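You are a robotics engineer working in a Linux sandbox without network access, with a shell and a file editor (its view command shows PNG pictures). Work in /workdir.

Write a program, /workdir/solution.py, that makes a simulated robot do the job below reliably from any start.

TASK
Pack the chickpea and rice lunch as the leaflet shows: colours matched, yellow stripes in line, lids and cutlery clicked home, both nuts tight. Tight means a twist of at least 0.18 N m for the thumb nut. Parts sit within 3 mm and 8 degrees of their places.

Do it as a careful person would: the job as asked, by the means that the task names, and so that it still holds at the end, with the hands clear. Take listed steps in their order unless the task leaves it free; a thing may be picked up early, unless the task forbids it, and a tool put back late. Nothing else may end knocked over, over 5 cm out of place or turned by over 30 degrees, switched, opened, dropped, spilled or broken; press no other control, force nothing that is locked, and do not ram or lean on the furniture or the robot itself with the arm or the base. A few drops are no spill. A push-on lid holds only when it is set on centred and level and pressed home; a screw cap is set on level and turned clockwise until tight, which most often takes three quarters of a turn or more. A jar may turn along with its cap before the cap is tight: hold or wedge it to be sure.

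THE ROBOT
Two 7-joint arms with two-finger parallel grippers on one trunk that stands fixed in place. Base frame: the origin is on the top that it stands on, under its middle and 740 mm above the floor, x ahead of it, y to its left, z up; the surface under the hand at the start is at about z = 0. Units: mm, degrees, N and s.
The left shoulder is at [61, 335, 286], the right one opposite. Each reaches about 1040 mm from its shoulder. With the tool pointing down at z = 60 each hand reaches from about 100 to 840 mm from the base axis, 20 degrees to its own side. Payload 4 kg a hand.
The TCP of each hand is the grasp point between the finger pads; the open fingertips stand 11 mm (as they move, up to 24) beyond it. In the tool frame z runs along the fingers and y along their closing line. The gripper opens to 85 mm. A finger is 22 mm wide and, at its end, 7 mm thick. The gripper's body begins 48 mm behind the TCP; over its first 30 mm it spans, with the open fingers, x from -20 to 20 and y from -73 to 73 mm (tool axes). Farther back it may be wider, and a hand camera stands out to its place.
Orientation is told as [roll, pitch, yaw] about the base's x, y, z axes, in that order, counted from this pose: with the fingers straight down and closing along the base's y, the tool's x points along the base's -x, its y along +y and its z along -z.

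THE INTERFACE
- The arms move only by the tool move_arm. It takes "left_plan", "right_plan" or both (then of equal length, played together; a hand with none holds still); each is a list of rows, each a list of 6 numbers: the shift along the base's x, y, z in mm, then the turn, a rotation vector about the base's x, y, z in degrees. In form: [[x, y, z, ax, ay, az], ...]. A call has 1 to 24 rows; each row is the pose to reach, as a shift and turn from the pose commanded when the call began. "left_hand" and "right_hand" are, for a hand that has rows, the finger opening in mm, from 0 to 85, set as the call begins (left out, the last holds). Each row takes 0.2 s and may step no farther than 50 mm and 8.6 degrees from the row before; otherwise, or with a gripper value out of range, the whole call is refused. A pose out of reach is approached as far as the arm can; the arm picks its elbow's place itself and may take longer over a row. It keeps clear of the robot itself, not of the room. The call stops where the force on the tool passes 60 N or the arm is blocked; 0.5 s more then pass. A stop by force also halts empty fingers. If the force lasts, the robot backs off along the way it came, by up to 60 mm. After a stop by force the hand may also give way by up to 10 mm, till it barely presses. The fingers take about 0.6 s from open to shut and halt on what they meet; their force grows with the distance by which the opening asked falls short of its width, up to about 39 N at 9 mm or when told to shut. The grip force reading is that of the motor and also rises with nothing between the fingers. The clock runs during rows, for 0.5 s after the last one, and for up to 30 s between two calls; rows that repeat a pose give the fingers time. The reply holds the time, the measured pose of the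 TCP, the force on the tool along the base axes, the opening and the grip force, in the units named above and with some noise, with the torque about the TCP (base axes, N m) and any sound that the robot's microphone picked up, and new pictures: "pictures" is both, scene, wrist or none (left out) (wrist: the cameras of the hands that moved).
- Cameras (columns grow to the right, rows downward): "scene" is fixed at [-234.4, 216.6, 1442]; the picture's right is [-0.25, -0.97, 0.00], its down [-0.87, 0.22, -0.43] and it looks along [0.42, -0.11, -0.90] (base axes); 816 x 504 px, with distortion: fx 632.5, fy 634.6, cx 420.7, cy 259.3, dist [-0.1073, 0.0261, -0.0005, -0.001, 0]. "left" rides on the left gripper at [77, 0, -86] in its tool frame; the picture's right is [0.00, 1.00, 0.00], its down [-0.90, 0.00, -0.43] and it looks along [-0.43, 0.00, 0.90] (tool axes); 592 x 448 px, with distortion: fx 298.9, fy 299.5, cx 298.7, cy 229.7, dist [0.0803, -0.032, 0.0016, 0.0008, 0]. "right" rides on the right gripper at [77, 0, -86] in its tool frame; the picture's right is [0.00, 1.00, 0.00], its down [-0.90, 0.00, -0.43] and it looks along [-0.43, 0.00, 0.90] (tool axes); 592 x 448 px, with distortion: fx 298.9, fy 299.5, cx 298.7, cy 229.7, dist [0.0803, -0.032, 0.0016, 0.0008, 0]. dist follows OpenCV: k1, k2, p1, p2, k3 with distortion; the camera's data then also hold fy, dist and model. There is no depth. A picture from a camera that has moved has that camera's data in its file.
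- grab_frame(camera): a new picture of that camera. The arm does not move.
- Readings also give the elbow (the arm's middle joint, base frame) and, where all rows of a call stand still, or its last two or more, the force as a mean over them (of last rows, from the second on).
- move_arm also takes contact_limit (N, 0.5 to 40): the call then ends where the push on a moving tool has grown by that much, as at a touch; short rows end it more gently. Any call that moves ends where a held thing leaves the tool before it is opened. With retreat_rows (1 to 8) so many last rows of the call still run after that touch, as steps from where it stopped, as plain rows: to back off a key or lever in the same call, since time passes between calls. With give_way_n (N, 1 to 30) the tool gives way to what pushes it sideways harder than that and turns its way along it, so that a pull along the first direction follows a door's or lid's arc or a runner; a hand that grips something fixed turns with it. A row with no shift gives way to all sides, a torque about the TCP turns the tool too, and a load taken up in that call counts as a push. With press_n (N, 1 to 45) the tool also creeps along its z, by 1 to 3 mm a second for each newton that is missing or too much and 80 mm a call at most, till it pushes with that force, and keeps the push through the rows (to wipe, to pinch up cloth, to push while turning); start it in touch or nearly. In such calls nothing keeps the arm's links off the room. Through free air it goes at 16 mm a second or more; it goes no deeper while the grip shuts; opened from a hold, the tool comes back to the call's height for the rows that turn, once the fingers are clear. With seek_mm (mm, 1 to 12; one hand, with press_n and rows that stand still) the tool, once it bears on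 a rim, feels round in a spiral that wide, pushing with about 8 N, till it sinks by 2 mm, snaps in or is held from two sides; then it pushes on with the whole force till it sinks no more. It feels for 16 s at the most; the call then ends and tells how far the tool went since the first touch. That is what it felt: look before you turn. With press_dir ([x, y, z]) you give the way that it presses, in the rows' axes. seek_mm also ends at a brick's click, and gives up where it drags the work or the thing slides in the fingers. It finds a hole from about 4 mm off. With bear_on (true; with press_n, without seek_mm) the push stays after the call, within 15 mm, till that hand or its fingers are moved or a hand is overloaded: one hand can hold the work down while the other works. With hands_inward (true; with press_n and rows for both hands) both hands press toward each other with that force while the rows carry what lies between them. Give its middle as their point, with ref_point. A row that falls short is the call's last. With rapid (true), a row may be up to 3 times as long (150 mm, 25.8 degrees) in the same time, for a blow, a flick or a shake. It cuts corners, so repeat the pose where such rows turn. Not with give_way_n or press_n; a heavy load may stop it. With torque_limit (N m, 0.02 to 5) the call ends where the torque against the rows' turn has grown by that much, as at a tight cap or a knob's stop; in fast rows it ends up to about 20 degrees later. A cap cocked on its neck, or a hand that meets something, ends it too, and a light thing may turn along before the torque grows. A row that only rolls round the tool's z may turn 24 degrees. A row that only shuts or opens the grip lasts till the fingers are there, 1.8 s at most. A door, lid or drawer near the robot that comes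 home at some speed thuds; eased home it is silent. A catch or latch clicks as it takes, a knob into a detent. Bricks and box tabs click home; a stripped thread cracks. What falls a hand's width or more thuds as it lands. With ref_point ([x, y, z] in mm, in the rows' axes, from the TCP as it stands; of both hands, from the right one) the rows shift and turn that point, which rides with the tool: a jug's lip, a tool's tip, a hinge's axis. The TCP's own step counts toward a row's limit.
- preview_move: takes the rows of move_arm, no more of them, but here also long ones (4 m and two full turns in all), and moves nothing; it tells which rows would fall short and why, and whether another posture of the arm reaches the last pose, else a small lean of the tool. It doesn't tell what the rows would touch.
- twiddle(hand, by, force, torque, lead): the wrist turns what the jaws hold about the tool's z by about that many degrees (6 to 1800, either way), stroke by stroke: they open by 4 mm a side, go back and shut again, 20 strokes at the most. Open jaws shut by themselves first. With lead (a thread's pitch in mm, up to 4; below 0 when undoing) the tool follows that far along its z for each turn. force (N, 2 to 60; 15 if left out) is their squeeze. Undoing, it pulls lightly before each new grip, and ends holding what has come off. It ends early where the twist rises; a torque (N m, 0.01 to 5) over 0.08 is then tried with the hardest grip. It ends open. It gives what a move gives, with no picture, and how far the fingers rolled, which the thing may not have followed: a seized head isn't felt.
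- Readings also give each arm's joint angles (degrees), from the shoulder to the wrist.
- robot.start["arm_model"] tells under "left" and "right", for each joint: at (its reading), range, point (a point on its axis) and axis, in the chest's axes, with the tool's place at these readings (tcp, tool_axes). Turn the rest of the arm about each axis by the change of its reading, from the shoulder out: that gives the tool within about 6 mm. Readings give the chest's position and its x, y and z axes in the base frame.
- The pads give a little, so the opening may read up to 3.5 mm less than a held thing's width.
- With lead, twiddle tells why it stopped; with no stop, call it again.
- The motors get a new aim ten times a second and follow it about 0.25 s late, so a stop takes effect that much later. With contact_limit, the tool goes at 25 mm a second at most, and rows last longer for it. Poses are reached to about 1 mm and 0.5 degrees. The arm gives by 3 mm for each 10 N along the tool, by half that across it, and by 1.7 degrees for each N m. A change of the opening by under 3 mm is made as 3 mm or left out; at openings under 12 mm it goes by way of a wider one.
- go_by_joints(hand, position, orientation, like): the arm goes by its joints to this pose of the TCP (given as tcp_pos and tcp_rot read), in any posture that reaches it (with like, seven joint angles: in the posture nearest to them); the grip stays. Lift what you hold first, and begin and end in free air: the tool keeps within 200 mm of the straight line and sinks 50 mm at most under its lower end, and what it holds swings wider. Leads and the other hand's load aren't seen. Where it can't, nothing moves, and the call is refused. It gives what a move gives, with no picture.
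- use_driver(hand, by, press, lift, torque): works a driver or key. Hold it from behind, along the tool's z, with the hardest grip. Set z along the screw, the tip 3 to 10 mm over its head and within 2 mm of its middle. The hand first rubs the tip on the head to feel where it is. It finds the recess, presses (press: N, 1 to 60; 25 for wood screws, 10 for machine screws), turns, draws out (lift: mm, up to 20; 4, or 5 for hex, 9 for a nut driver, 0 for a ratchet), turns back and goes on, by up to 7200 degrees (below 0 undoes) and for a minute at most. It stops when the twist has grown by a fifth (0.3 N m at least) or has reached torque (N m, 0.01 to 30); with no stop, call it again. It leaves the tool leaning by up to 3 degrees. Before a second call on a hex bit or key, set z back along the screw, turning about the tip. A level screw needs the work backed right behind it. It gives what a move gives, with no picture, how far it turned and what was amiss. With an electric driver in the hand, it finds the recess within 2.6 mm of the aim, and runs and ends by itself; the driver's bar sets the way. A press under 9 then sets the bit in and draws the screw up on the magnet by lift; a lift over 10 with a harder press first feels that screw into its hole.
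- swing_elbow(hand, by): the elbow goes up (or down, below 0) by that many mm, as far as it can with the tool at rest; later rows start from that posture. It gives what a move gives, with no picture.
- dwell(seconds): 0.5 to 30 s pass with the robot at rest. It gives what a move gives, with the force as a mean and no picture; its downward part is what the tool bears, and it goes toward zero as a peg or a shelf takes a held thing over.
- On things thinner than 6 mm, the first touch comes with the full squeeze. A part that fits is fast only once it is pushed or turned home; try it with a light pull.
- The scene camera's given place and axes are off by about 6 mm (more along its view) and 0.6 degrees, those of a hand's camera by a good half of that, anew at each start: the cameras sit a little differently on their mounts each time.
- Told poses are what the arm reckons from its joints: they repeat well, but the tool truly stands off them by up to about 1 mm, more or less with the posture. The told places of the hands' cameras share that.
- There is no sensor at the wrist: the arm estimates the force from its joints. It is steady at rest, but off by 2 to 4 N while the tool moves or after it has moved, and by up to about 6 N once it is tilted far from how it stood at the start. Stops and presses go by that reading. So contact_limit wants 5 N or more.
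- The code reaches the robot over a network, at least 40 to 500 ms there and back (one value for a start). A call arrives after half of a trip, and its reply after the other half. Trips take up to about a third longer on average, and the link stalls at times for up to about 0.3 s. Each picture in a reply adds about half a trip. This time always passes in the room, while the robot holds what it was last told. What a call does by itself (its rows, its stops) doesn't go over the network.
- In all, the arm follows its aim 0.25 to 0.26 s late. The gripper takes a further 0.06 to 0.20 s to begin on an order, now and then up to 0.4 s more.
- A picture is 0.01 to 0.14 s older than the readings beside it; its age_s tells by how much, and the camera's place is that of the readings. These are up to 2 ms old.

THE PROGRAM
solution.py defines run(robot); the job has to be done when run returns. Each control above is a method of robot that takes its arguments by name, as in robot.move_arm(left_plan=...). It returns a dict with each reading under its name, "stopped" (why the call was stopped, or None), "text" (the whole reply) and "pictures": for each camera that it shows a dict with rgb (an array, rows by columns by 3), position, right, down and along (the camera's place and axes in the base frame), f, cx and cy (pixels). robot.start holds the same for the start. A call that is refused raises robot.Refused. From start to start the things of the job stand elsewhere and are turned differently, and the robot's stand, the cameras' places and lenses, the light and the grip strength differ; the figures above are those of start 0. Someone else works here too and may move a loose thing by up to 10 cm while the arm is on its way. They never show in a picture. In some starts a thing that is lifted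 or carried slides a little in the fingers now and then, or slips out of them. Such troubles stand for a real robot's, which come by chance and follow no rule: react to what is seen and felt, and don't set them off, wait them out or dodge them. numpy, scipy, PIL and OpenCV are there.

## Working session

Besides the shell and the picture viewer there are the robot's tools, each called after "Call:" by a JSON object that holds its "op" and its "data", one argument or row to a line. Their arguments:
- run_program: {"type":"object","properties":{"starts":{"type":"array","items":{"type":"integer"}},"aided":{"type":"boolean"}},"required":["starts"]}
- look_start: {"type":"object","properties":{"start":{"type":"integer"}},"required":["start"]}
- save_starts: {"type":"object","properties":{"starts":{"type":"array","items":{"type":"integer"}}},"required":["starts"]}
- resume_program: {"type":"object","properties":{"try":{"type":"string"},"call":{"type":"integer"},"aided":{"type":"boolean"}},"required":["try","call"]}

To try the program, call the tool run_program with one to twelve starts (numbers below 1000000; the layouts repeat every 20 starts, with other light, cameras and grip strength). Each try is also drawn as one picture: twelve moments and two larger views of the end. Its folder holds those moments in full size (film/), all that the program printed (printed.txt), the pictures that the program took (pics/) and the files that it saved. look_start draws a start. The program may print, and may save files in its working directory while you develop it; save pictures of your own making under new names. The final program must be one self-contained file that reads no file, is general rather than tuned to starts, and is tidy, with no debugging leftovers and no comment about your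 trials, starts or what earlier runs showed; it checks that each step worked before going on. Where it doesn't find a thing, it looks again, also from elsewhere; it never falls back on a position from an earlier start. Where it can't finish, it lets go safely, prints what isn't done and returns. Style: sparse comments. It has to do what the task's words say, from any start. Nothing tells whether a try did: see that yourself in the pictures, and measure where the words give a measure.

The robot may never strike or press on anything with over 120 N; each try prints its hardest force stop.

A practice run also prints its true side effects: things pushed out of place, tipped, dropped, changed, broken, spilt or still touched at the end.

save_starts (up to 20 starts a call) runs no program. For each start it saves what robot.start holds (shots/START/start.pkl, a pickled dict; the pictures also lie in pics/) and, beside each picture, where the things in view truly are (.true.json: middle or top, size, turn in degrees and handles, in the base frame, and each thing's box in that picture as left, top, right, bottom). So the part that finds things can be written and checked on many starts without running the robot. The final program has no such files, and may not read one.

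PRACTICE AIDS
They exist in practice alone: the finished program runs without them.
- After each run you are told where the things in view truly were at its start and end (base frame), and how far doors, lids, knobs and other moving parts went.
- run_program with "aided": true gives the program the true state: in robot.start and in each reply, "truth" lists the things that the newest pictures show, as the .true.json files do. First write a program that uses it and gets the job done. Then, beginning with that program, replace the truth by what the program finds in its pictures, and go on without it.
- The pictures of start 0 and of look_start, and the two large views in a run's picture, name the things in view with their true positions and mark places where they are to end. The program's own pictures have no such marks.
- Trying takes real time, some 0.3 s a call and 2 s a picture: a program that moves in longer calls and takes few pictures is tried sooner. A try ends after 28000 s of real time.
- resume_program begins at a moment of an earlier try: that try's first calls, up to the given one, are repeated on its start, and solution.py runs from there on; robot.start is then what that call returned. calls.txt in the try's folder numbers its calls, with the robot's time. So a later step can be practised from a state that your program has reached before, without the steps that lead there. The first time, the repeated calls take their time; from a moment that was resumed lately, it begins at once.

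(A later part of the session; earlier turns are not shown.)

```bash
cd /workdir; cat src/look.py src/find.py
```

```text
# ---------------------------------------------------------------- getting about and looking

SURVEY = {'left': [(330, 580), (540, 450), (300, 350), (300, 120), (540, 200)],
          'right': [(300, -260), (540, -180), (520, 50), (300, -40)]}
SEATED = (0.8, 0.8, 0.01, 0.01, 0.01, 0.7)


class Looker(Scene):
    """Keeps the scene true to the pictures. One hand works at a time; the other is parked."""

    def __init__(self, robot):
        super().__init__()
        self.robot = robot
        self.hands = [Hand(robot, 'left'), Hand(robot, 'right')]
        self.busy = None
        self.surveys = 0

    def travel(self, hand, goal, opening=None, look=False):
        """Goes to the goal over everything that stands in the way."""
        if self.busy not in (None, hand):
            self.travel(self.busy, self.busy.park)
        self.busy = hand
        if abs(hand.read('joint angles')[4]) > 120 and not hand.load:
            hand.unwind()
        if abs(hand.wound() - 180) > 172:
            hand.roll(hand.wound() - np.clip(hand.wound(), 40, 320))
        hand.raise_elbow()
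        wary = distance(hand.aim, goal) > (90 if hand.load else 150)
        return hand.follow(hand.way(goal, lambda pose: self.passes(hand, pose, wary)), opening, look)

    def viewpoint(self, hand, pose, up, back=0.0):
        """The nearest pose above the given one that is within reach and clear of things."""
        polar = hand.polar(raised(pose, up) @ shift(x=-back))
        polar[3] = np.clip(polar[3], 20, 340)
        changes = sorted(((out, rise) for out in (0, -30, 30, -60, 60, -90) for rise in range(0, 200, 12)),
                         key=lambda c: 2 * abs(c[0]) + c[1])
        for out, rise in changes:
            pose = hand.from_polar(polar + (out, 0, rise, 0, 0, 0, 0))
            if hand.berth(pose) > APART + 16 and self.passes(hand, pose):
                return pose
        raise Trouble('there is no room to look from')

    def look_round(self, hand, pose, stations):
        """Views of a spot from several rolls of the hand and heights."""
        bearing = hand.polar(levelled(pose) @ DOWN)[1]
        return [self.travel(hand, self.viewpoint(hand, tool(*pose[:2, 3], 0, bearing + roll), height), 85, look=True)
                for roll, height in stations]

    def nearest(self, pose):
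        """The hand that looks at the spot most easily."""
        return min(self.hands, key=lambda h: abs(np.hypot(*(pose[:2, 3] - h.shoulder[:2])) - 440) + 120 * (h is not self.busy))

    def survey(self):
        """Views of the whole table, each time from other places."""
        dx, dy, swing = ((0, 0, 0), (-45, 60, 30), (30, -60, -30))[self.surveys % 3]
        self.surveys += 1
        return [self.travel(hand, hand.from_polar(hand.polar(tool(x + dx, y + dy, 330, (90 + swing) * hand.sign))), 85, look=True)
                for hand in self.hands for x, y in SURVEY[hand.side]]

    def take_stock(self):
        for hand in self.hands[::-1]:
            hand.unwind()
            hand.follow(hand.route(hand.park, lambda pose: self.passes(hand, pose)), 85)
        views = self.survey()
        for hand in self.hands:
            hand.mat = balance([view for view in views if view.mount is hand.mount])
        self.ground = Ground(Chart(views))
        self.fixtures += self.ground.leaflet
        while any(p.pose is None for p in self.parts) and self.surveys < 3:
            views += self.survey()
            self.gather(Chart(views))
        for hand, part in ((self.hands[1], self.cover), (self.hands[0], self.deep)):
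            if not any(self.calibrate(hand, part) for _ in range(3)):
                raise Trouble(f'the {hand.side} camera gave no clear views of the {part.name}')
        self.review(views, [p for p in self.standing() if p not in (self.deep, self.cover)])
        self.gather(Chart(views))

    def gather(self, chart):
        """Searches for the missing parts on the table, the big ones first."""
        for group in (self.parts[:3], self.parts[3:], self.parts):
            search(chart, [p for p in group if p.pose is None], self.standing(), self.ground.behind)

    def review(self, views, parts):
        """Measures those of the parts that the views show, and forgets those that are gone."""
        for part in parts:
            obstacles = self.obstacles(part, part.pose)
            best = best_views(views, part, part.pose, obstacles)
            if shown(best[0], part, part.pose, obstacles) > 0.7:
                pose, support = fit(part, best, part.pose, FLAT if part.colour == 'teal' else FREE, (3, 1.5), obstacles)
                part.pose = pose
                if support < 0.3:
                    note('gone', part.name, pose, support)
                    part.lose(pose)

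    def calibrate(self, hand, part):
        """Finds how the camera truly sits on the hand, from views of a part all round."""
        if part.pose is None:
            self.locate(part)
        views = self.look_round(hand, part.pose, ((320, 196), (230, 136), (140, 196), (50, 136)))
        guess, obstacles = levelled(part.pose, MAT), self.obstacles(part, part.pose)

        def pose(x):
            hand.mount[:] = x[6:]
            return guess @ twist(x[:3], x[3:6])

        x, support, _ = align(lambda x: [Sighting(v, part, pose(x), obstacles) for v in views],
                              lambda x: [inv(inv(pose(x)) @ v.pose) for v in views],
                              (8, 8, 0.01, 0.02, 0.02, 3, 4, 4, 4, 0.5, 0.5, 0.5), (8, 5, 3, 1.5, 1, 1))
        part.pose = pose(x)
        note('mount', hand.side, x, support, part.pose)
        if support < 0.5:
            hand.mount[:] = 0
            part.lose(guess)
        return support >= 0.5

    def locate(self, part):
        """Looks for a part round the place where it was last, then in and on the box, then all over the table."""
        views = []
        if part.last is not None:
            views = self.look_round(self.nearest(part.last), part.last, ((110, 270), (250, 270)))
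            self.pick_out(part, views)
        if part.pose is None:
            self.pick_out(part, views + self.survey())
        note('located', part.name, part.pose)
        if part.pose is None:
            raise Trouble(f'the {part.name} is nowhere to be seen')

    def pick_out(self, part, views):
        chart = Chart(views)
        self.review(views, [p for p in self.loose() if p.pose is not None])
        self.gather(chart)
        if part.pose is None and self.deep.pose is not None:
            tier = max((p for p in self.packed if p.colour == 'teal'), key=lambda p: p.pose[2, 3])
            levels = {round(p.pose[2, 3] + (FLOOR if p.kind in ('deep', 'shallow') else p.height))
                      for p in self.packed if p.pose[2, 3] >= tier.pose[2, 3]}
            levels |= {round(self.seats(part)[0].pose[2, 3])}
            search(chart, [part], self.packed, ~chart.footprint(self.deep, self.deep.pose, 25), levels)

    def measure(self, part, views, obstacles):
        """The pose of a loose part. Away from the mat's edge it takes good evidence to think it leaning."""
        def best(guesses, spread):
            return max((fit(part, views, guess, spread, (6, 3, 1.5, 1), obstacles) for guess in guesses), key=lambda f: f[1])

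        on_mat = self.ground.mat[self.ground.chart.footprint(part, part.pose, 8)].all()
        flat = best([levelled(part.pose, z) @ turn(z=yaw) for z in ((MAT,) if on_mat else (MAT, 0))
                     for yaw in ((0, 180) if part.kind in CUTLERY else (0,))], FLAT)
        rolled = [levelled(flat[0], MAT / 2) @ turn(x=roll) for roll in (-30, 30) if part.kind in CUTLERY and not on_mat]
        free = best([part.pose, flat[0], *rolled], FREE)
        note('measure', part.name, *free, *flat, on_mat)
        return flat if flat[1] > free[1] - (0.15 if on_mat else 0.02) else free

    def move_box(self, pose):
        change = pose @ inv(self.deep.pose)
        for part in self.packed:
            part.pose = change @ part.pose

    def measure_box(self, views):
        """Fits everything that is packed so far as one body; tells whether it is still there."""
        near = [(p.solids[0], p.pose) for p in self.loose() if p.pose is not None and distance(p.pose, self.deep.pose) < 250]
        pose, support = fit(Assembly(self.packed), views, levelled(self.deep.pose, MAT), (3, 3, 0.01, 0.01, 0.01, 2),
                            (4, 2, 1), near)
        note('box', pose, inv(self.deep.pose) @ pose, support)
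        if support > 0.3:
            self.move_box(pose)
        return support > 0.3

    def measure_seat(self, views, seat):
        """Fits just the shape that guides the load into its seat."""
        others = [(s, p.pose) for p in self.packed if p is not seat.guide for s in p.solids if s.colour != 'steel']
        pose, support = fit(seat.guide, views, seat.host.pose, SEATED, (2, 1, 1), others)
        note('guide', seat.guide.name, inv(seat.host.pose) @ pose, support)
        if support > 0.4:
            seat.host.pose = pose

    def find_box(self):
        """Looks for the box after it has been moved, from other sides if need be."""
        hand, box, views = self.nearest(self.deep.pose), Assembly(self.packed), []
        stack = copy.copy(self.deep)
        stack.height = sum(part.height for part in self.packed if part.colour == 'teal')
        stack.looks = {'black'}.union(*((part.colour, *part.looks) for part in self.packed))
        for rolls in ((110, 250), (180, 40, 320)):
            views += self.look_round(hand, self.deep.pose, [(roll, 330) for roll in rolls])
            guesses = [guess @ turn(z=180 * (guess[:3, 0] @ self.deep.pose[:3, 0] < 0))
                       for _, guess in Chart(views).candidates(stack, np.zeros_like(self.ground.behind))]
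            pose, support = max((fit(box, views, guess, FLAT, (10, 6, 3, 1.5)) for guess in [self.deep.pose] + guesses),
                                key=lambda result: result[1])
            note('find box', pose, support)
            if support > 0.4:
                self.move_box(levelled(pose, MAT))
                self.box_moved = False
                return
        raise Trouble('the box is nowhere to be seen')
# ---------------------------------------------------------------- finding things

CELL = 2.0
TABLE = (20.0, 720.0, -560.0, 820.0)
FLAT = (8, 8, 0.05, 0.03, 0.03, 8)
FREE = (8, 8, 4, 8, 8, 8)


class Chart:
    """A top-down map, drawn from several views."""

    def __init__(self, views, bounds=TABLE):
        self.views, self.corner = views, np.array(bounds[::2])
        self.x, self.y = np.meshgrid(np.arange(*bounds[:2], CELL), np.arange(*bounds[2:], CELL), indexing='ij')
        self.layers = {}

    def layer(self, z):
        """For each view, the cells' pixels at this height and how much they count."""
        if z not in self.layers:
            self.layers = dict(list(self.layers.items())[-1:])
            points = np.stack([self.x, self.y, np.full_like(self.x, z)], -1)
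            self.layers[z] = []
            for view in self.views:
                uv = view.project(points).astype(np.float32)
                sight = view.pose[:3, 3] - points
                steep = sight[..., 2] / np.linalg.norm(sight, axis=-1)
                self.layers[z].append((uv, (view.clear(uv) * steep ** 4).astype(np.float16)))
        return self.layers[z]

    def map(self, colours, levels):
        """Where the views show one of the colours at all these heights."""
        total, weights = np.zeros(self.x.shape, np.float32), np.full(self.x.shape, 1e-3, np.float32)
        for view, *layers in zip(self.views, *(self.layer(z) for z in levels)):
            image = np.minimum(sum(view.mask(c) for c in colours), 1)
            weight = np.min([np.float32(weight) for _, weight in layers], 0)
            total += weight * np.min([view.sample(uv, image) for uv, _ in layers], 0)
            weights += weight
        return total / weights

    def cells(self, points):
        index = np.round((np.asarray(points)[..., :2] - self.corner) / CELL).astype(int)
        return tuple(np.moveaxis(np.clip(index, 0, np.array(self.x.shape) - 1), -1, 0))

    def footprint(self, part, pose, grow=0.0):
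        image = np.zeros(self.x.shape, np.uint8)
        hull = cv2.convexHull(np.stack(self.cells(apply(pose, part.skin))[::-1], 1).astype(np.int32))
        cv2.fillConvexPoly(image, hull, 1)
        if grow:
            cv2.polylines(image, [hull], True, 1, int(2 * grow / CELL))
        return image > 0

    def candidates(self, part, taken, level=MAT, count=4):
        """Poses on this level where the map looks most like the part."""
        levels = [level + part.height - 4] + [level + 3] * (part.height > 20 and part.looks != ('grain',))
        image = self.map(part.looks, levels) * ~taken
        half = int(part.radius / CELL) + 7
        yaws = np.arange(0, 180 if part.colour == 'teal' else max(part.period, 1), 600 / max(part.radius, 60))
        scores = []
        for yaw in yaws:
            shape = np.zeros((2 * half + 1, 2 * half + 1), np.uint8)
            for solid in part.solids:
                corners = apply(turn(z=yaw) @ solid.at, np.c_[solid.outline, np.zeros(len(solid.outline))])
                cv2.fillConvexPoly(shape, np.round(16 * (corners[:, 1::-1] / CELL + half)).astype(np.int32), 1, shift=4)
            band = cv2.dilate(shape, cv2.getStructuringElement(cv2.MORPH_ELLIPSE, (9, 9))) - shape
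            scores.append(cv2.filter2D(image, -1, shape / shape.sum() - band / band.sum(), borderType=cv2.BORDER_CONSTANT))
        scores = np.array(scores)
        best, found = scores.max(0), []
        while len(found) < count and best.max() > 0.15:
            cell = np.unravel_index(best.argmax(), best.shape)
            pose = shift(self.x[cell], self.y[cell], level) @ turn(z=yaws[scores[:, cell[0], cell[1]].argmax()])
            found.append((best[cell], pose))
            best[np.hypot(self.x - pose[0, 3], self.y - pose[1, 3]) < max(0.8 * part.radius, 25)] = 0
        return found


def fit(part, views, guess, spread, stages, obstacles=()):
    """The part's pose that suits the views best, and how well the pictures bear it out."""
    middle = shift(z=part.height / 2)
    cameras = [inv(v.pose) for v in views]

    def pose(x):
        return guess @ middle @ twist(x[:3], x[3:]) @ inv(middle)

    x, support, count = align(lambda x: [Sighting(v, part, pose(x), obstacles) for v in views],
                              lambda x: [c @ pose(x) for c in cameras], spread, stages)
    return pose(x), support * ramp(count, 0, 15)


def shown(view, part, pose, obstacles):
    """The share of the part that the view can show."""
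    points = apply(pose, part.skin[::max(1, len(part.skin) // 24)])
    return np.mean(view.within(view.project(points)) & ~view.hidden(points, obstacles, 3))


def best_views(views, part, pose, obstacles, count=3):
    """The views of one hand that show most of the part."""
    merits = [shown(view, part, pose, obstacles) ** 2 / distance(view.pose, pose) for view in views]
    order = np.argsort(merits)[::-1]
    first = views[order[0]]
    return [views[k] for k in order if views[k].mount is first.mount and merits[k] >= 0.5 * merits[order[0]]][:count]


def marks(part, views, pose):
    """How well the coloured marks on a tier or the cover agree with the pose."""
    total = 0.0
    for solid in part.solids:
        if solid.colour not in (None, 'teal'):
            points = apply(pose @ solid.at, np.c_[solid.points - 1.3 * solid.normals, np.full(len(solid.points), solid.high)])
            total += sum(v.sample(v.project(points)[None], v.mask(solid.colour)).mean() for v in views)
    return total


def search(chart, wanted, known, taken, levels=(MAT,)):
    """Gives poses to those wanted parts that the chart's views show on these levels; the surest go first."""
    obstacles = [(s, p.pose) for p in known for s in p.solids[:1]]
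    taken = taken.copy()
    for part in known:
        taken |= chart.footprint(part, part.pose) & (MAT in levels)
    offers = []
    for part in wanted:
        for score, guess in (offer for level in levels for offer in chart.candidates(part, taken, level)):
            views = best_views(chart.views, part, guess, obstacles)
            if part.colour == 'teal':
                pose = fit(part, views, guess, FLAT, (6, 3), obstacles)[0]
                pose = max((pose, pose @ turn(z=180)), key=lambda p: marks(part, views, p))
                pose, support = fit(part, views, pose, FLAT, (3, 1.5), obstacles)
                support += 0.2
            else:
                pose, support = fit(part, views, guess, FREE, (4, 2, 1), obstacles)
            if support > 0.45 and support + score > 0.85:
                offers.append((support + 0.3 * score, part, pose))
    for _, part, pose in sorted(offers, key=lambda offer: -offer[0]):
        shape = chart.footprint(part, pose)
        if part.pose is None and taken[shape].mean() < 0.3:
            part.pose = pose
            taken |= shape


class Ground:
    """The mat, the bare table and the leaflet, as the first survey shows them."""

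    def __init__(self, chart):
        self.chart = Chart([])
        self.bare = cv2.medianBlur(chart.map(('wood',), (MAT,)), 5) > 0.6
        self.leaflet, self.behind = [], np.zeros(chart.x.shape, bool)
        paper = cv2.morphologyEx(np.uint8(chart.map(('paper',), (MAT,)) > 0.4), cv2.MORPH_CLOSE, np.ones((5, 5)))
        count, labels, stats, _ = cv2.connectedComponentsWithStats(paper)
        widest = 1 + stats[1:, cv2.CC_STAT_WIDTH].argmax() if count > 1 else 0
        if widest and stats[widest, cv2.CC_STAT_WIDTH] * CELL > 250:
            sheet = labels == widest
            foot = np.percentile(np.where(sheet, chart.x, np.inf).min(0)[sheet.any(0)], 30)
            edge = chart.y[sheet & (np.abs(chart.x - foot - 6) < 7)]
            left, right = edge.max(), min(edge.min(), edge.max() - 420)
            profile = [(foot, 0), (foot + 200, 0), (foot + 200, 290), (foot + 90, 290)]
            self.leaflet = [(Solid(profile, -left, -right, at=turn(x=90)), np.eye(4))]
            self.behind = (chart.x > foot) & (chart.y < left + 0.5 * (chart.x - foot))
        patches = cv2.morphologyEx(np.uint8(chart.map(('mat',), (MAT,)) > 0.4), cv2.MORPH_OPEN, np.ones((9, 9)))
        _, labels, stats, _ = cv2.connectedComponentsWithStats(patches)
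        for k in np.argsort(stats[1:, cv2.CC_STAT_AREA])[-1:]:
            patches = cv2.fillConvexPoly(0 * patches, cv2.convexHull(cv2.findNonZero(np.uint8(labels == k + 1))), 1)
        self.mat = (patches > 0) & ~self.bare & ~self.behind

    def level(self, points):
        return np.where(self.bare[self.chart.cells(points)], 0, MAT)
```

```bash
cd /workdir; grep -H -A3 "slipped out" runs/*/log.txt | grep -E "slipped|located" | cut -c1-150 | head -90
```

```text
runs/016_start4/log.txt:TROUBLE the nut slipped out of the fingers
runs/017_start21/log.txt:TROUBLE the red tub slipped out of the fingers
runs/017_start21/log.txt-located red tub [313.4 500.1 2.4 y88.8 t0.6]
runs/017_start25/log.txt:TROUBLE the white lid slipped out of the fingers
runs/017_start25/log.txt-located white lid [360.2 250.3 4.9 y88.0 t1.8]
runs/018_start22/log.txt:TROUBLE the red tub slipped out of the fingers
runs/018_start22/log.txt-located red tub [194.6 458.7 3.1 y15.8 t0.5]
runs/021_start33/log.txt:TROUBLE the red lid slipped out of the fingers
runs/021_start33/log.txt-located red lid [326.7 464.5 4.8 y50.9 t4.3]
runs/021_start33/log.txt:TROUBLE the fork slipped out of the fingers
runs/021_start33/log.txt-located fork [317.8 187.7 4.6 y-16.1 t2.0]
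runs/022_start29/log.txt:TROUBLE the blue pot slipped out of the fingers
runs/022_start29/log.txt-located blue pot [364.9 -226.0 -3.8 y-1.1 t2.8]
runs/022_start40/log.txt:TROUBLE the green pot slipped out of the fingers
runs/022_start40/log.txt-located green pot [384.4 -231.2 3.5 y3.4 t2.6]
runs/022_start51/log.txt:TROUBLE the fork slipped out of the fingers
runs/022_start51/log.txt-located fork [153.8 -34.9 4.4 y148.1 t0.4]
runs/023_start52/log.txt:TROUBLE the shallow slipped out of the fingers
runs/023_start52/log.txt-located shallow [522.2 440.2 5.9 y9.0 t0.0]
runs/023_start52/log.txt:TROUBLE the green cap slipped out of the fingers
runs/023_start52/log.txt-located green cap [227.4 23.3 6.1 y-0.0 t0.7]
runs/023_start52/log.txt:TROUBLE the orange cap slipped out of the fingers
runs/023_start52/log.txt-located orange cap [477.7 -49.6 4.7 y-0.0 t6.6]
runs/023_start52/log.txt:TROUBLE the cover slipped out of the fingers
runs/023_start52/log.txt-located cover [529.1 391.0 6.0 y154.5 t0.0]
runs/023_start52/log.txt:TROUBLE the nut slipped out of the fingers
runs/023_start52/log.txt-located nut [405.9 -24.4 4.8 y0.2 t0.5]
runs/026_start80/log.txt:TROUBLE the white tub slipped out of the fingers
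runs/026_start80/log.txt-located white tub [381.3 493.3 6.2 y146.3 t0.9]
runs/026_start81/log.txt:TROUBLE the white tub slipped out of the fingers
runs/026_start82/log.txt:TROUBLE the white tub slipped out of the fingers
runs/026_start82/log.txt-located white tub [343.9 550.1 8.0 y58.1 t0.1]
runs/026_start82/log.txt:TROUBLE the white tub slipped out of the fingers
runs/026_start82/log.txt-located white tub [392.4 442.0 8.1 y166.6 t6.9]
runs/026_start82/log.txt:TROUBLE the red lid slipped out of the fingers
runs/026_start82/log.txt-located red lid [243.5 266.8 6.0 y73.8 t0.4]
runs/028_start86/log.txt:TROUBLE the blue cap slipped out of the fingers
runs/028_start86/log.txt-located blue cap [143.4 213.5 4.6 y-1.2 t3.0]
runs/028_start94/log.txt:TROUBLE the green cap slipped out of the fingers
runs/028_start94/log.txt-located green cap [201.6 -256.3 5.4 y0.2 t1.6]
runs/028_start94/log.txt:TROUBLE the green cap slipped out of the fingers
runs/028_start94/log.txt-located green cap [214.8 -239.1 5.0 y0.0 t2.9]
runs/030_start104/log.txt:TROUBLE the white lid slipped out of the fingers
runs/030_start104/log.txt-located white lid [339.2 261.7 6.4 y73.6 t2.0]
runs/030_start104/log.txt:TROUBLE the blue pot slipped out of the fingers
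runs/030_start104/log.txt-located blue pot [334.7 -103.9 -0.8 y1.0 t0.5]
runs/030_start107/log.txt:TROUBLE the green pot slipped out of the fingers
runs/030_start107/log.txt:TROUBLE the blue cap slipped out of the fingers
runs/030_start107/log.txt-located blue cap [330.3 -9.5 3.4 y0.2 t4.7]
runs/030_start108/log.txt:TROUBLE the shallow slipped out of the fingers
runs/030_start108/log.txt-located shallow [517.5 525.7 5.9 y-99.3 t0.0]
runs/030_start108/log.txt:TROUBLE the shallow slipped out of the fingers
runs/030_start108/log.txt-located shallow [518.4 525.4 5.9 y-99.1 t0.0]
runs/030_start108/log.txt:TROUBLE the blue pot slipped out of the fingers
runs/030_start108/log.txt-located blue pot [475.4 16.9 -2.5 y-1.4 t0.5]
```

```bash
cd /workdir; cat src/vis.py; ls src; cat src/x_fault.py src/x_log.py; cat build.py
```

```text
# ---------------------------------------------------------------- pictures

CAMERA = shift(76.8, 0, -86.3) @ np.array([[0, -0.9026, -0.4305, 0], [1, 0, 0, 0], [0, -0.4305, 0.9026, 0], [0, 0, 0, 1]])
HUES = {'red': (-38, 22, 0.30), 'orange': (28, 69, 0.33), 'yellow': (71, 112, 0.36), 'green': (122, 172, 0.33),
        'teal': (176, 218, 0.30), 'blue': (222, 268, 0.40)}


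def ramp(value, start, end):
    return np.clip((value - start) / (end - start), 0, 1)


def tones(rgb):
    """Red over green, green over blue and brightness, as logarithms."""
    log = np.log(np.asarray(rgb, np.float32) + 6)
    return np.stack([log[..., 0] - log[..., 1], log[..., 1] - log[..., 2], log.mean(-1)], -1)


def likeness(tone, colour):
    """How much tones, taken relative to the mat's, look like the colour."""
    a, b, light = tone[..., 0], tone[..., 1], tone[..., 2]
    if colour in HUES:
        start, end, strength = HUES[colour]
        off = np.abs(wrap(np.degrees(np.arctan2(b, a)) - (start + end) / 2))
        return ramp(off - (end - start) / 2, 5, -5) * ramp(np.hypot(a, b), strength - 0.1, strength + 0.1)
    if colour == 'steel':
        return ramp(a, -0.25, -0.12) * ramp(light, -0.7, -0.4)
    if colour == 'cream':
        return ramp(light, 0.25, 0.45) * ramp(a, 0.15, 0.05)
    if colour == 'mat':
        return ramp(np.hypot(a, b), 0.11, 0.06) * ramp(np.abs(light + 0.2), 0.6, 0.45)
    if colour == 'wood':
        return ramp(a, 0.06, 0.12) * ramp(np.hypot(a - 0.15, b - 0.05), 0.25, 0.18)
    if colour == 'paper':
        return ramp(np.hypot(a + 0.05, b + 0.1), 0.25, 0.18) * ramp(light, 0.15, 0.3)
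    grey = ramp(np.hypot(a + 0.1, b + 0.16), 0.34, 0.2)
    if colour == 'white':
        return grey * ramp(light - 2.5 * np.clip(b, -0.15, 0.1), 0.15, 0.55)
    return grey * ramp(light + 1.5 * np.clip(b, -0.2, 0), -0.4, -0.7)


class View:
    """A picture of a hand's camera. The mount is the hand's own array, so calibration reaches earlier views."""

    def __init__(self, picture, tcp, gap, mount, mat):
        self.rgb = np.asarray(picture['rgb'], np.float32)
        self.focal = np.array([picture['f'], picture.get('fy', picture['f'])])
        self.centre = np.array([picture['cx'], picture['cy']])
        self.dist = np.asarray(picture.get('dist', np.zeros(5)), float)
        axes = np.stack([picture['right'], picture['down'], picture['along']], 1)
        self.tool = shift(*tcp)
        self.tool[:3, :3] = Rotation.from_matrix(axes @ CAMERA[:3, :3].T).as_matrix()
        self.gap, self.mount = int(round(gap)), mount
        self.mat = self.mat_tone(mat)
        self.masks, self.load = {}, []

    def mat_tone(self, usual):
        tone = tones(cv2.resize(self.rgb[:int(0.58 * len(self.rgb))], None, fx=0.2, fy=0.2,
                                interpolation=cv2.INTER_AREA)).reshape(-1, 3)
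        found = np.array(usual, float)
        for width in (0.05, 0.04, 0.04):
            near = np.hypot(*(tone[:, :2] - found[:2]).T) < width
            if near.mean() < 0.08:
                return np.array(usual, float)
            found = np.r_[np.median(tone[near, :2], 0), np.percentile(tone[near, 2], 60)]
        return found

    @property
    def pose(self):
        return self.tool @ CAMERA @ twist(self.mount[:3], self.mount[3:])

    def pixels(self, q):
        """Pixels of points given in the camera's frame."""
        depth = np.maximum(q[..., 2], 1.0)
        x, y = np.clip(q[..., 0] / depth, -1.5, 1.5), np.clip(q[..., 1] / depth, -1.5, 1.5)
        k1, k2, p1, p2, k3 = self.dist
        r = x * x + y * y
        gain = 1 + r * (k1 + r * (k2 + r * k3))
        return np.stack([x * gain + 2 * p1 * x * y + p2 * (r + 2 * x * x),
                         y * gain + 2 * p2 * x * y + p1 * (r + 2 * y * y)], -1) * self.focal + self.centre

    def project(self, points):
        return self.pixels(apply(inv(self.pose), points))

    def within(self, uv, border=3):
        size = np.array(self.rgb.shape[1::-1])
        return ((uv > border) & (uv < size - 1 - border)).all(-1)

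    def sample(self, uv, image=None):
        uv = np.asarray(uv, np.float32)
        flat = uv.reshape(-1, uv.shape[-2], 2)
        image = self.rgb if image is None else image
        out = cv2.remap(image, flat[..., 0], flat[..., 1], cv2.INTER_LINEAR, borderMode=cv2.BORDER_REPLICATE)
        return out.reshape(uv.shape[:-1] + image.shape[2:])

    def mask(self, colour):
        """An image of how much each pixel looks like the colour, or is clear of the hand."""
        if colour not in self.masks:
            if colour == 'clear':
                image = np.ones(self.rgb.shape[:2], np.float32)
                for solid in fingers(self.gap):
                    hull = cv2.convexHull(np.round(self.project(apply(self.tool, solid.skin()))).astype(np.int32))
                    cv2.fillConvexPoly(image, hull, 0)
                image = cv2.erode(image, np.ones((17, 17)))
            elif colour == 'grain':
                tone = tones(self.rgb) - self.mat
                down, across = np.gradient(cv2.GaussianBlur(tone[..., 2], (0, 0), 1))
                a, b, c = (cv2.GaussianBlur(k, (0, 0), 2.5) for k in (down * down, down * across, across * across))
                speckle = np.sqrt(np.maximum((a + c) / 2 - np.hypot((a - c) / 2, b), 0))
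                off = np.linalg.norm((cv2.blur(tone, (5, 5)) - (0.04, 0.07, -0.05)) * (1, 1, 0.4), axis=-1)
                image = ramp(speckle - np.median(speckle), 0.006, 0.016) * ramp(off, 0.2, 0.12)
            else:
                image = likeness(tones(cv2.GaussianBlur(self.rgb, (0, 0), 0.7)) - self.mat, colour)
            self.masks[colour] = np.uint8(255 * image + 0.5)
        return self.masks[colour] / np.float32(255)

    def clear(self, uv):
        return self.within(uv) * self.sample(uv, self.mask('clear'))

    def hidden(self, points, obstacles, grow=1.0):
        """Which points the hand, its load or the obstacles, pairs of a solid and its pose, hide."""
        eye = self.pose[:3, 3]
        rays = points - eye
        length = np.linalg.norm(rays, axis=1)
        out = np.zeros(len(points), bool)
        for solid, pose, margin in ([(s, self.tool, grow) for s in fingers(self.gap)]
                                    + [(s, p, 0.3) for s, p in [*obstacles, *self.load] if not s.hole]):
            to = apply(pose, solid.middle) - eye
            along = np.clip(rays @ to / length, 0, length)
            near = ~out & (to @ to - 2 * along * (rays @ to) / length + along ** 2 < (solid.radius + margin + 1) ** 2)
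            if near.any():
                out[near] = solid.hides(pose, points[near], eye, margin)
        return out


def balance(views):
    """Sets one camera's views to the mat's tone, the commonest in the middle of the table, and returns it."""
    middle = np.array([(x, y, MAT) for x in range(280, 560, 15) for y in range(-100, 500, 15)], float)
    spots = [(view, view.project(middle)[None]) for view in views]
    tone = np.vstack([tones(view.sample(uv, cv2.blur(view.rgb, (5, 5))))[view.clear(uv) > 0.5] for view, uv in spots])
    near = np.linalg.norm(tone[:, None, :2] - tone[:, :2], axis=-1) < 0.03
    usual = np.median(tone[near[near.sum(1).argmax()]], 0)
    for view in views:
        view.mat = view.mat_tone(usual)
    return np.median([view.mat for view in views], 0)


class Sighting:
    """The edges of a part that one view should show, and the edges that its picture does show near them."""

    def __init__(self, view, part, pose, obstacles=(), grow=1.0):
        self.view = view
        eye = apply(inv(pose), view.pose[:3, 3])
        found = []
        for solid in part.solids:
            if solid.colour:
                points, tangents, outward, kinds = solid.edges(eye)
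                world = apply(pose, points)
                keep = view.within(view.project(world))
                if keep.any():
                    others = [(s, pose) for s in part.solids if s is not solid and not (solid.hole and s.at is solid.at)]
                    keep[keep] = ~view.hidden(world[keep], others + list(obstacles), grow)
                found.append([f[keep] for f in (points, tangents, outward, kinds, np.full(len(keep), solid.colour, 'U6'))])
        self.points, self.tangents, self.outward, self.kinds, self.colours = (np.concatenate(f) for f in zip(*found))
        self.expected = len(self.points)
        self.foods = [c for c in part.looks if c not in (part.colour, 'grain')]

    def search(self, placed, reach):
        """Lists the likely edges across each model edge; placed takes the part into the camera's frame."""
        view = self.view
        self.start = view.pixels(apply(placed, self.points))
        along = view.pixels(apply(placed, self.points + 0.1 * self.tangents)) - self.start
        along /= np.linalg.norm(along, axis=1, keepdims=True) + 1e-12
        out = view.pixels(apply(placed, self.points + 0.1 * self.outward)) - self.start
        self.normals = np.c_[along[:, 1], -along[:, 0]]
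        self.normals *= np.where((self.normals * out).sum(1) < 0, -1, 1)[:, None]
        steps = np.arange(-reach - 2, reach + 2.1, 0.5)
        line = self.start[:, None] + steps[None, :, None] * self.normals[:, None]
        colour = sum(view.sample(line + k * along[:, None]) for k in (-1.2, 0, 1.2)) / 3
        tone = tones(colour) - view.mat
        food = np.max([np.zeros(tone.shape[:2])] + [likeness(tone, name) for name in self.foods], 0)
        like = food.copy()
        for name in set(self.colours):
            rows = self.colours == name
            like[rows] = np.maximum(like[rows], likeness(tone[rows], name))
        linear = (colour / 255) ** GAMMA
        slope = (linear[:, 5:-3] - linear[:, 3:-5]) + 0.5 * (linear[:, 6:-2] - linear[:, 2:-6])
        scale = np.maximum(linear[:, 6:-2], linear[:, 2:-6]).mean(-1) + 0.02
        rate = np.linalg.norm(slope, axis=-1)
        inside = np.maximum(like[:, :-8], like[:, 2:-6])
        outside = like[:, 8:]
        darker = ramp(-slope.sum(-1) / (rate + 1e-9), 0, 1)
        kinds = self.kinds[:, None]
        lip = np.maximum(inside * np.maximum(darker, 1 - outside), food[:, 8:] * (1 - food[:, :-8]))
        match = np.where(kinds == LIP, lip, inside * np.where(kinds == CREASE, darker, 1 - 0.6 * outside))
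        contrast = rate / scale
        merit = contrast ** 2 / (contrast ** 2 + 0.2 ** 2) * (0.08 + 0.92 * match)
        peak = (rate[:, 1:-1] >= rate[:, :-2]) & (rate[:, 1:-1] > rate[:, 2:])
        merit = merit[:, 1:-1] * peak * (0.4 + 0.6 * rate[:, 1:-1] / (rate.max(1, keepdims=True) + 1e-9))
        best = np.argsort(-merit, 1)[:, :4]
        a, b, c = (np.take_along_axis(rate, best + k, 1) for k in range(3))
        self.offsets = steps[5:-5][best] + 0.5 * np.clip(0.5 * (a - c) / np.minimum(a - 2 * b + c, -1e-9), -0.5, 0.5)
        self.merits = np.take_along_axis(merit, best, 1)

    def travel(self, placed):
        return ((self.view.pixels(apply(placed, self.points)) - self.start) * self.normals).sum(1)

    def pull(self, travel, blur):
        """For each edge point, how far the picture's edge lies from it and how much that counts."""
        miss = self.offsets - travel[:, None]
        weight = self.merits * np.exp(-0.5 * (miss / blur) ** 2)
        total = weight.sum(1)
        return (weight * miss).sum(1) / (total + 1e-9), total / (total + 0.25) * np.where(self.kinds == FOOT, 0.5, 1)

    def support(self, placed):
        miss = self.offsets - self.travel(placed)[:, None]
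        return (np.minimum(self.merits / 0.5, 1) * np.exp(-0.5 * miss ** 2)).max(1)


GAMMA = 1.5


def align(look, place, spread, stages):
    """Fits parameters, whose prior is 0 +- spread, so that model edges meet the pictures' edges.

    look(x) gives the sightings, place(x) for each of them the part's pose in the camera's frame.
    Returns the parameters, the mean support of the edge points and their number."""
    x, spread = np.zeros(len(spread)), np.asarray(spread, float)
    for blur in stages:
        sightings = look(x)
        used = [k for k, s in enumerate(sightings) if s.expected]
        if not used:
            return x, 0.0, 0
        placed = place(x)
        for k in used:
            sightings[k].search(placed[k], np.ceil(2.2 * blur + 1))

        def travels(at):
            poses = place(at)
            return [sightings[k].travel(poses[k]) for k in used]

        origin, base = x.copy(), travels(x)
        slopes = np.stack([np.concatenate(travels(x + 0.01 * e)) - np.concatenate(base) for e in np.eye(len(x))], 1) / 0.01
        cuts = np.cumsum([len(b) for b in base])[:-1]
        for _ in range(8):
            now = np.split(np.concatenate(base) + slopes @ (x - origin), cuts)
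            miss, weight = (np.concatenate(v) for v in zip(*(sightings[k].pull(t, blur) for k, t in zip(used, now))))
            weight = weight / max(blur, 1.2) ** 2
            x = x + np.linalg.solve(slopes.T * weight @ slopes + np.diag(spread ** -2), slopes.T @ (weight * miss) - x / spread ** 2)
    placed = place(x)
    support = np.concatenate([sightings[k].support(placed[k]) for k in used])
    return x, support.mean(), len(support)
arm.py
find.py
geo.py
head.py
job.py
look.py
parts.py
plan.py
vis.py
x_fault.py
x_log.py
x_mech.py
x_nut.py
x_reach.py
x_resume.py
x_survey.py
_P2 = Packer
class Packer(_P2):
    done = set()
    def nudge(s, tag):
        pick = int(abs(s.robot.start['left_tcp_pos'][0]) * 10) % 2
        if tag in (('tub', 'cap', 'tight'), ('shallow', 'nut', 'fork'))[pick] and tag not in s.done:
            s.done.add(tag); note('FAULT box', tag)
            s.move_box(shift(-45, 30 - 60 * pick) @ s.deep.pose @ turn(z=12))
    def deliver(s, hand):
        if not s.set_aside: s.nudge(hand.load.kind)
        return super().deliver(hand)
    def tighten(s, nut):
        s.nudge('tight')
        return super().tighten(nut)
import pickle, re, traceback
_LOG = open('log.txt', 'w'); _VIEWS = []
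def _f(w):
    if isinstance(w, np.ndarray) and w.shape == (4, 4):
        r = rotvec(w @ DOWN if w[2, 2] < 0 else w)
        return '[%.1f %.1f %.1f y%.1f t%.1f]' % (*w[:3, 3], yaw_of(w), min(tilt_of(w), 180 - tilt_of(w)))
    if isinstance(w, np.ndarray): return '(' + ' '.join('%.2f' % v for v in w.ravel()) + ')'
    if isinstance(w, (float, np.floating)): return '%.2f' % w
    return str(w)
def note(*words):
    print(' '.join(_f(w) for w in words), file=_LOG, flush=True)
class Spy:
    def __init__(s, robot): s.r = robot; s.start = robot.start; s.Refused = robot.Refused; s.n = 0; s.calls = open('replies.txt', 'w')
    def __getattr__(s, name):
        f = getattr(s.r, name)
        def call(**k):
            s.n += 1; r = f(**k)
            o = {a: b for a, b in k.items() if not a.endswith('_plan')}
            print(s.n, name, o, '=>', r.get('text'), file=s.calls, flush=True)
            m = re.findall(r'(?im)^.*(?:sound|heard|click|thud|crack).*$', r.get('text', ''))
            if (r.get('stopped') and 'as much as was asked' not in r['stopped']) or m: note('  call', s.n, name, str(r.get('stopped'))[:110], [x[-120:] for x in m])
            s.last = r
            return r
        return call
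_view = Hand.view
def _logged_view(self):
    v = _view(self)
    ok, jpg = cv2.imencode('.png', self.reply['pictures'][self.side]['rgb'])
    pic = dict(self.reply['pictures'][self.side], rgb=jpg)
    _VIEWS.append(dict(side=self.side, pic=pic, tcp=self.pose[:3, 3].copy(), gap=self.read('finger_gap'), mount=self.mount.copy(), mat=v.mat, call=self.robot.n,
                       load=self.load and self.load.name, hold=self.hold, parts=[(p.name, p.pose, p in _JOB[0].packed) for p in _JOB[0].parts] if _JOB else None))
    note('  view', len(_VIEWS) - 1, 'call', self.robot.n, self.side, self.pose, self.pose[:3, 3] - self.aim[:3, 3], [round(j) for j in self.read('joint angles')])
    return v
Hand.view = _logged_view
_JOB = []
def _finish():
    pickle.dump(_VIEWS, open('views.pkl', 'wb'))
_run = run
_Packer = Packer
class Packer(_Packer):
    def __init__(s, robot):
        super().__init__(robot); _JOB.append(s)
def print(*a, **k):
    import builtins
    if 'file' in k: builtins.print(*a, **k)
    elif 'trying again' not in a[0]:
        if 'Giving up' in a[0]: note(traceback.format_exc())
        builtins.print(str(a[0])[:150])
def run(robot):
    import time; t0 = time.process_time()
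    try: _run(Spy(robot))
    except Exception:
        note(traceback.format_exc()); print('CRASH', traceback.format_exc()[-300:])
    note('cpu', time.process_time() - t0)
    _finish()
import sys,os,re
ORDER=['head','geo','parts','vis','find','arm','plan','look','job']
def source(extra=()):
    return '\n\n'.join(open(f'/workdir/src/{n}.py').read() for n in list(ORDER)+list(extra) if os.path.exists(f'/workdir/src/{n}.py'))
if __name__=='__main__':
    s=source(sys.argv[1:])
    if not sys.argv[1:]: s=re.sub(r'(?m)^ *note\(.*\n','',s)
    compile(s,'solution.py','exec')
    open('/workdir/solution.py','w').write(s)
```

```bash
cd /workdir; grep -n -B12 -A22 "shallow slipped" runs/030_start108/log.txt | cut -c1-210 | head -120; grep -h "^grip shallow" runs/0[23]*/log.txt | awk '{print $3}' | sort -n | tr '\n' ' '
```

```text
124-RESULT red lid [0.0 -0.1 -0.0 y0.1 t0.0] 0.81
125-===== shallow 0.00 left [0.0 56.8 44.3 y-0.0 t0.0] 0.00 True
126-  view 58 call 197 left [475.9 206.1 238.2 y-89.8 t0.1] (0.10 0.05 0.10) [50, 25, 49, 96, -20, 69, -86]
127-  view 59 call 199 left [564.2 474.0 159.8 y-99.5 t0.0] (-0.35 0.23 -0.18) [7, 41, 41, 84, -28, 66, -42]
128-  view 60 call 201 left [572.2 526.5 110.0 y-99.6 t0.4] (-0.08 -0.04 -0.09) [0, 47, 38, 82, -30, 61, -36]
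129-measure shallow [515.2 526.2 5.8 y-99.7 t0.0] 0.81 [515.3 526.2 6.0 y-99.7 t0.0] 0.81 False
130-  view 61 call 207 left [571.8 516.3 50.8 y-99.7 t0.2] (0.54 -0.35 0.48) [-1, 51, 35, 85, -33, 54, -35]
131-before [0.4 0.1 0.0 y0.2 t0.0] 0.71 False 0.81
132-grip shallow 2.60 30.90 [-0.2, -4.9, 0.0]
133-  view 62 call 208 left [571.8 516.2 50.8 y-99.7 t0.1] (0.54 -0.45 0.48) [-1, 51, 35, 85, -33, 54, -35]
134-held (-0.01 0.32 0.45)
135-  call 211 move_arm stopped in row 6 (left hand): the held thing left the tool; the commanded pose is now the measured one []
136:TROUBLE the shallow slipped out of the fingers
137-  view 63 call 214 left [515.0 507.9 269.7 y130.8 t0.2] (0.06 -0.01 -0.15) [-15, 26, 10, 80, -4, 75, 74]
138-  view 64 call 217 left [515.5 507.8 269.8 y-89.1 t0.2] (0.31 -0.06 -0.10) [4, 30, 42, 81, -20, 77, -52]
139-located shallow [517.5 525.7 5.9 y-99.3 t0.0]
140-===== shallow 0.00 left [0.0 56.8 44.3 y180.0 t0.0] 0.00 True
141-  view 65 call 220 left [475.3 176.1 238.1 y90.4 t0.1] (-0.25 0.05 0.05) [17, 22, -5, 92, 2, 66, 68]
142-  view 66 call 222 left [580.9 560.7 160.4 y80.8 t0.1] (0.07 -0.13 0.06) [-26, 42, -4, 72, 3, 66, 121]
143-  view 67 call 224 left [570.7 505.3 111.0 y80.4 t0.4] (-0.24 -0.14 0.17) [-21, 42, -3, 83, 3, 55, 117]
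144-measure shallow [517.0 524.6 6.5 y-99.4 t0.4] 0.79 [516.8 524.8 6.1 y-99.4 t0.0] 0.78 False
145-  view 68 call 230 left [572.8 515.7 50.2 y80.5 t0.1] (-0.00 0.19 -0.20) [-22, 48, -4, 84, 3, 48, 117]
146-before [-0.3 -0.4 0.0 y0.0 t0.0] 0.60 False 0.27
147-grip shallow 2.60 30.80 [0.1, -1.5, 0.0]
148-  view 69 call 231 left [572.8 515.6 50.5 y80.6 t0.1] (-0.00 0.09 0.10) [-22, 48, -4, 84, 3, 48, 117]
149-held (-0.15 0.04 0.06)
150:TROUBLE the shallow slipped out of the fingers
151-  view 70 call 234 left [517.4 525.0 269.8 y132.7 t0.2] (-0.07 -0.07 -0.10) [-18, 27, 9, 78, -4, 75, 74]
152-  view 71 call 237 left [516.7 525.0 269.7 y-87.2 t0.3] (-0.42 -0.07 -0.15) [2, 30, 42, 79, -20, 78, -53]
153-located shallow [518.4 525.4 5.9 y-99.1 t0.0]
154-===== shallow 0.00 left [0.0 -56.8 44.3 y-0.0 t0.0] 0.00 True
155-  view 72 call 239 left [475.1 206.0 237.8 y-89.9 t0.3] (-0.30 0.00 -0.10) [44, 23, 39, 95, -16, 68, -91]
156-  view 73 call 241 left [455.0 489.3 159.9 y-99.1 t0.1] (-0.12 -0.30 -0.19) [4, 28, 37, 104, -20, 54, -39]
157-  view 74 call 243 left [464.3 544.7 110.2 y-99.1 t0.1] (0.25 0.06 0.04) [-6, 36, 33, 102, -25, 50, -30]
158-measure shallow [518.2 525.7 6.1 y-99.2 t0.2] 0.81 [518.3 525.6 6.0 y-99.3 t0.0] 0.81 False
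159-  view 75 call 249 left [462.0 535.2 50.7 y-99.1 t0.1] (-0.20 0.42 0.36) [-8, 41, 29, 106, -30, 41, -27]
160-before [0.2 0.3 0.0 y-0.0 t0.0] 0.68 False 0.59
161-grip shallow 2.60 30.90 [1.1, -1.2, 0.9]
162-  view 76 call 250 left [462.3 535.3 49.9 y-99.1 t0.1] (0.10 0.52 -0.44) [-8, 41, 29, 106, -30, 41, -27]
163-held (-0.65 -0.01 -0.47)
164-  view 77 call 253 left [488.5 206.3 221.7 y-90.0 t0.2] (-0.23 -0.11 -0.06) [42, 26, 39, 95, -18, 66, -89]
165-hold 0.70 (0.02 -0.04 0.02) 0.71 (0.00 -0.03 0.05) 0.05 0.71
166-box [475.8 190.8 6.0 y-89.9 t0.0] [0.2 0.0 0.0 y-0.1 t0.0] 0.67
167-  view 78 call 255 left [419.4 191.9 186.2 y-90.0 t0.1] (0.22 0.30 0.16) [50, 21, 38, 109, -16, 55, -94]
168-hold 0.72 (0.01 -0.02 0.03) 0.73 (-0.03 0.01 0.12) 0.12 0.73
169-box [475.8 190.8 6.0 y-89.9 t0.0] [0.0 0.0 -0.0 y-0.0 t0.0] 0.67
170-guide steel rods [-0.1 0.1 -0.0 y0.1 t0.0] 0.67
171-  hop 0 0 [-0.3 -0.2 4.3 y-0.0 t0.3] [1.2, -2.3, -0.2]
172-  down [0.4 0.3 0.1 y-0.0 t0.0] [0.9, -0.7, 0.4]
2.60 2.60 2.60 2.60 2.70 2.70 2.70 2.70 2.70 2.70 2.70 2.70 2.70 2.70 2.70 2.70 2.70 2.70 2.70 2.70 2.70 2.70 2.70 2.70 2.70 2.80 2.80 2.80 2.80 2.80 2.80 2.80 2.80 2.80 2.80 2.80 2.80 2.80 2.80 2.80 2.80 2.80 2.80 2.80 2.80 2.80 2.90 2.90 2.90 2.90 2.90 2.90 2.90 2.90 2.90 2.90 2.90 2.90 2.90 2.90 2.90 2.90 2.90 2.90 2.90 2.90 2.90 2.90 2.90 3.00 3.00 3.00 3.00 3.20 
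```

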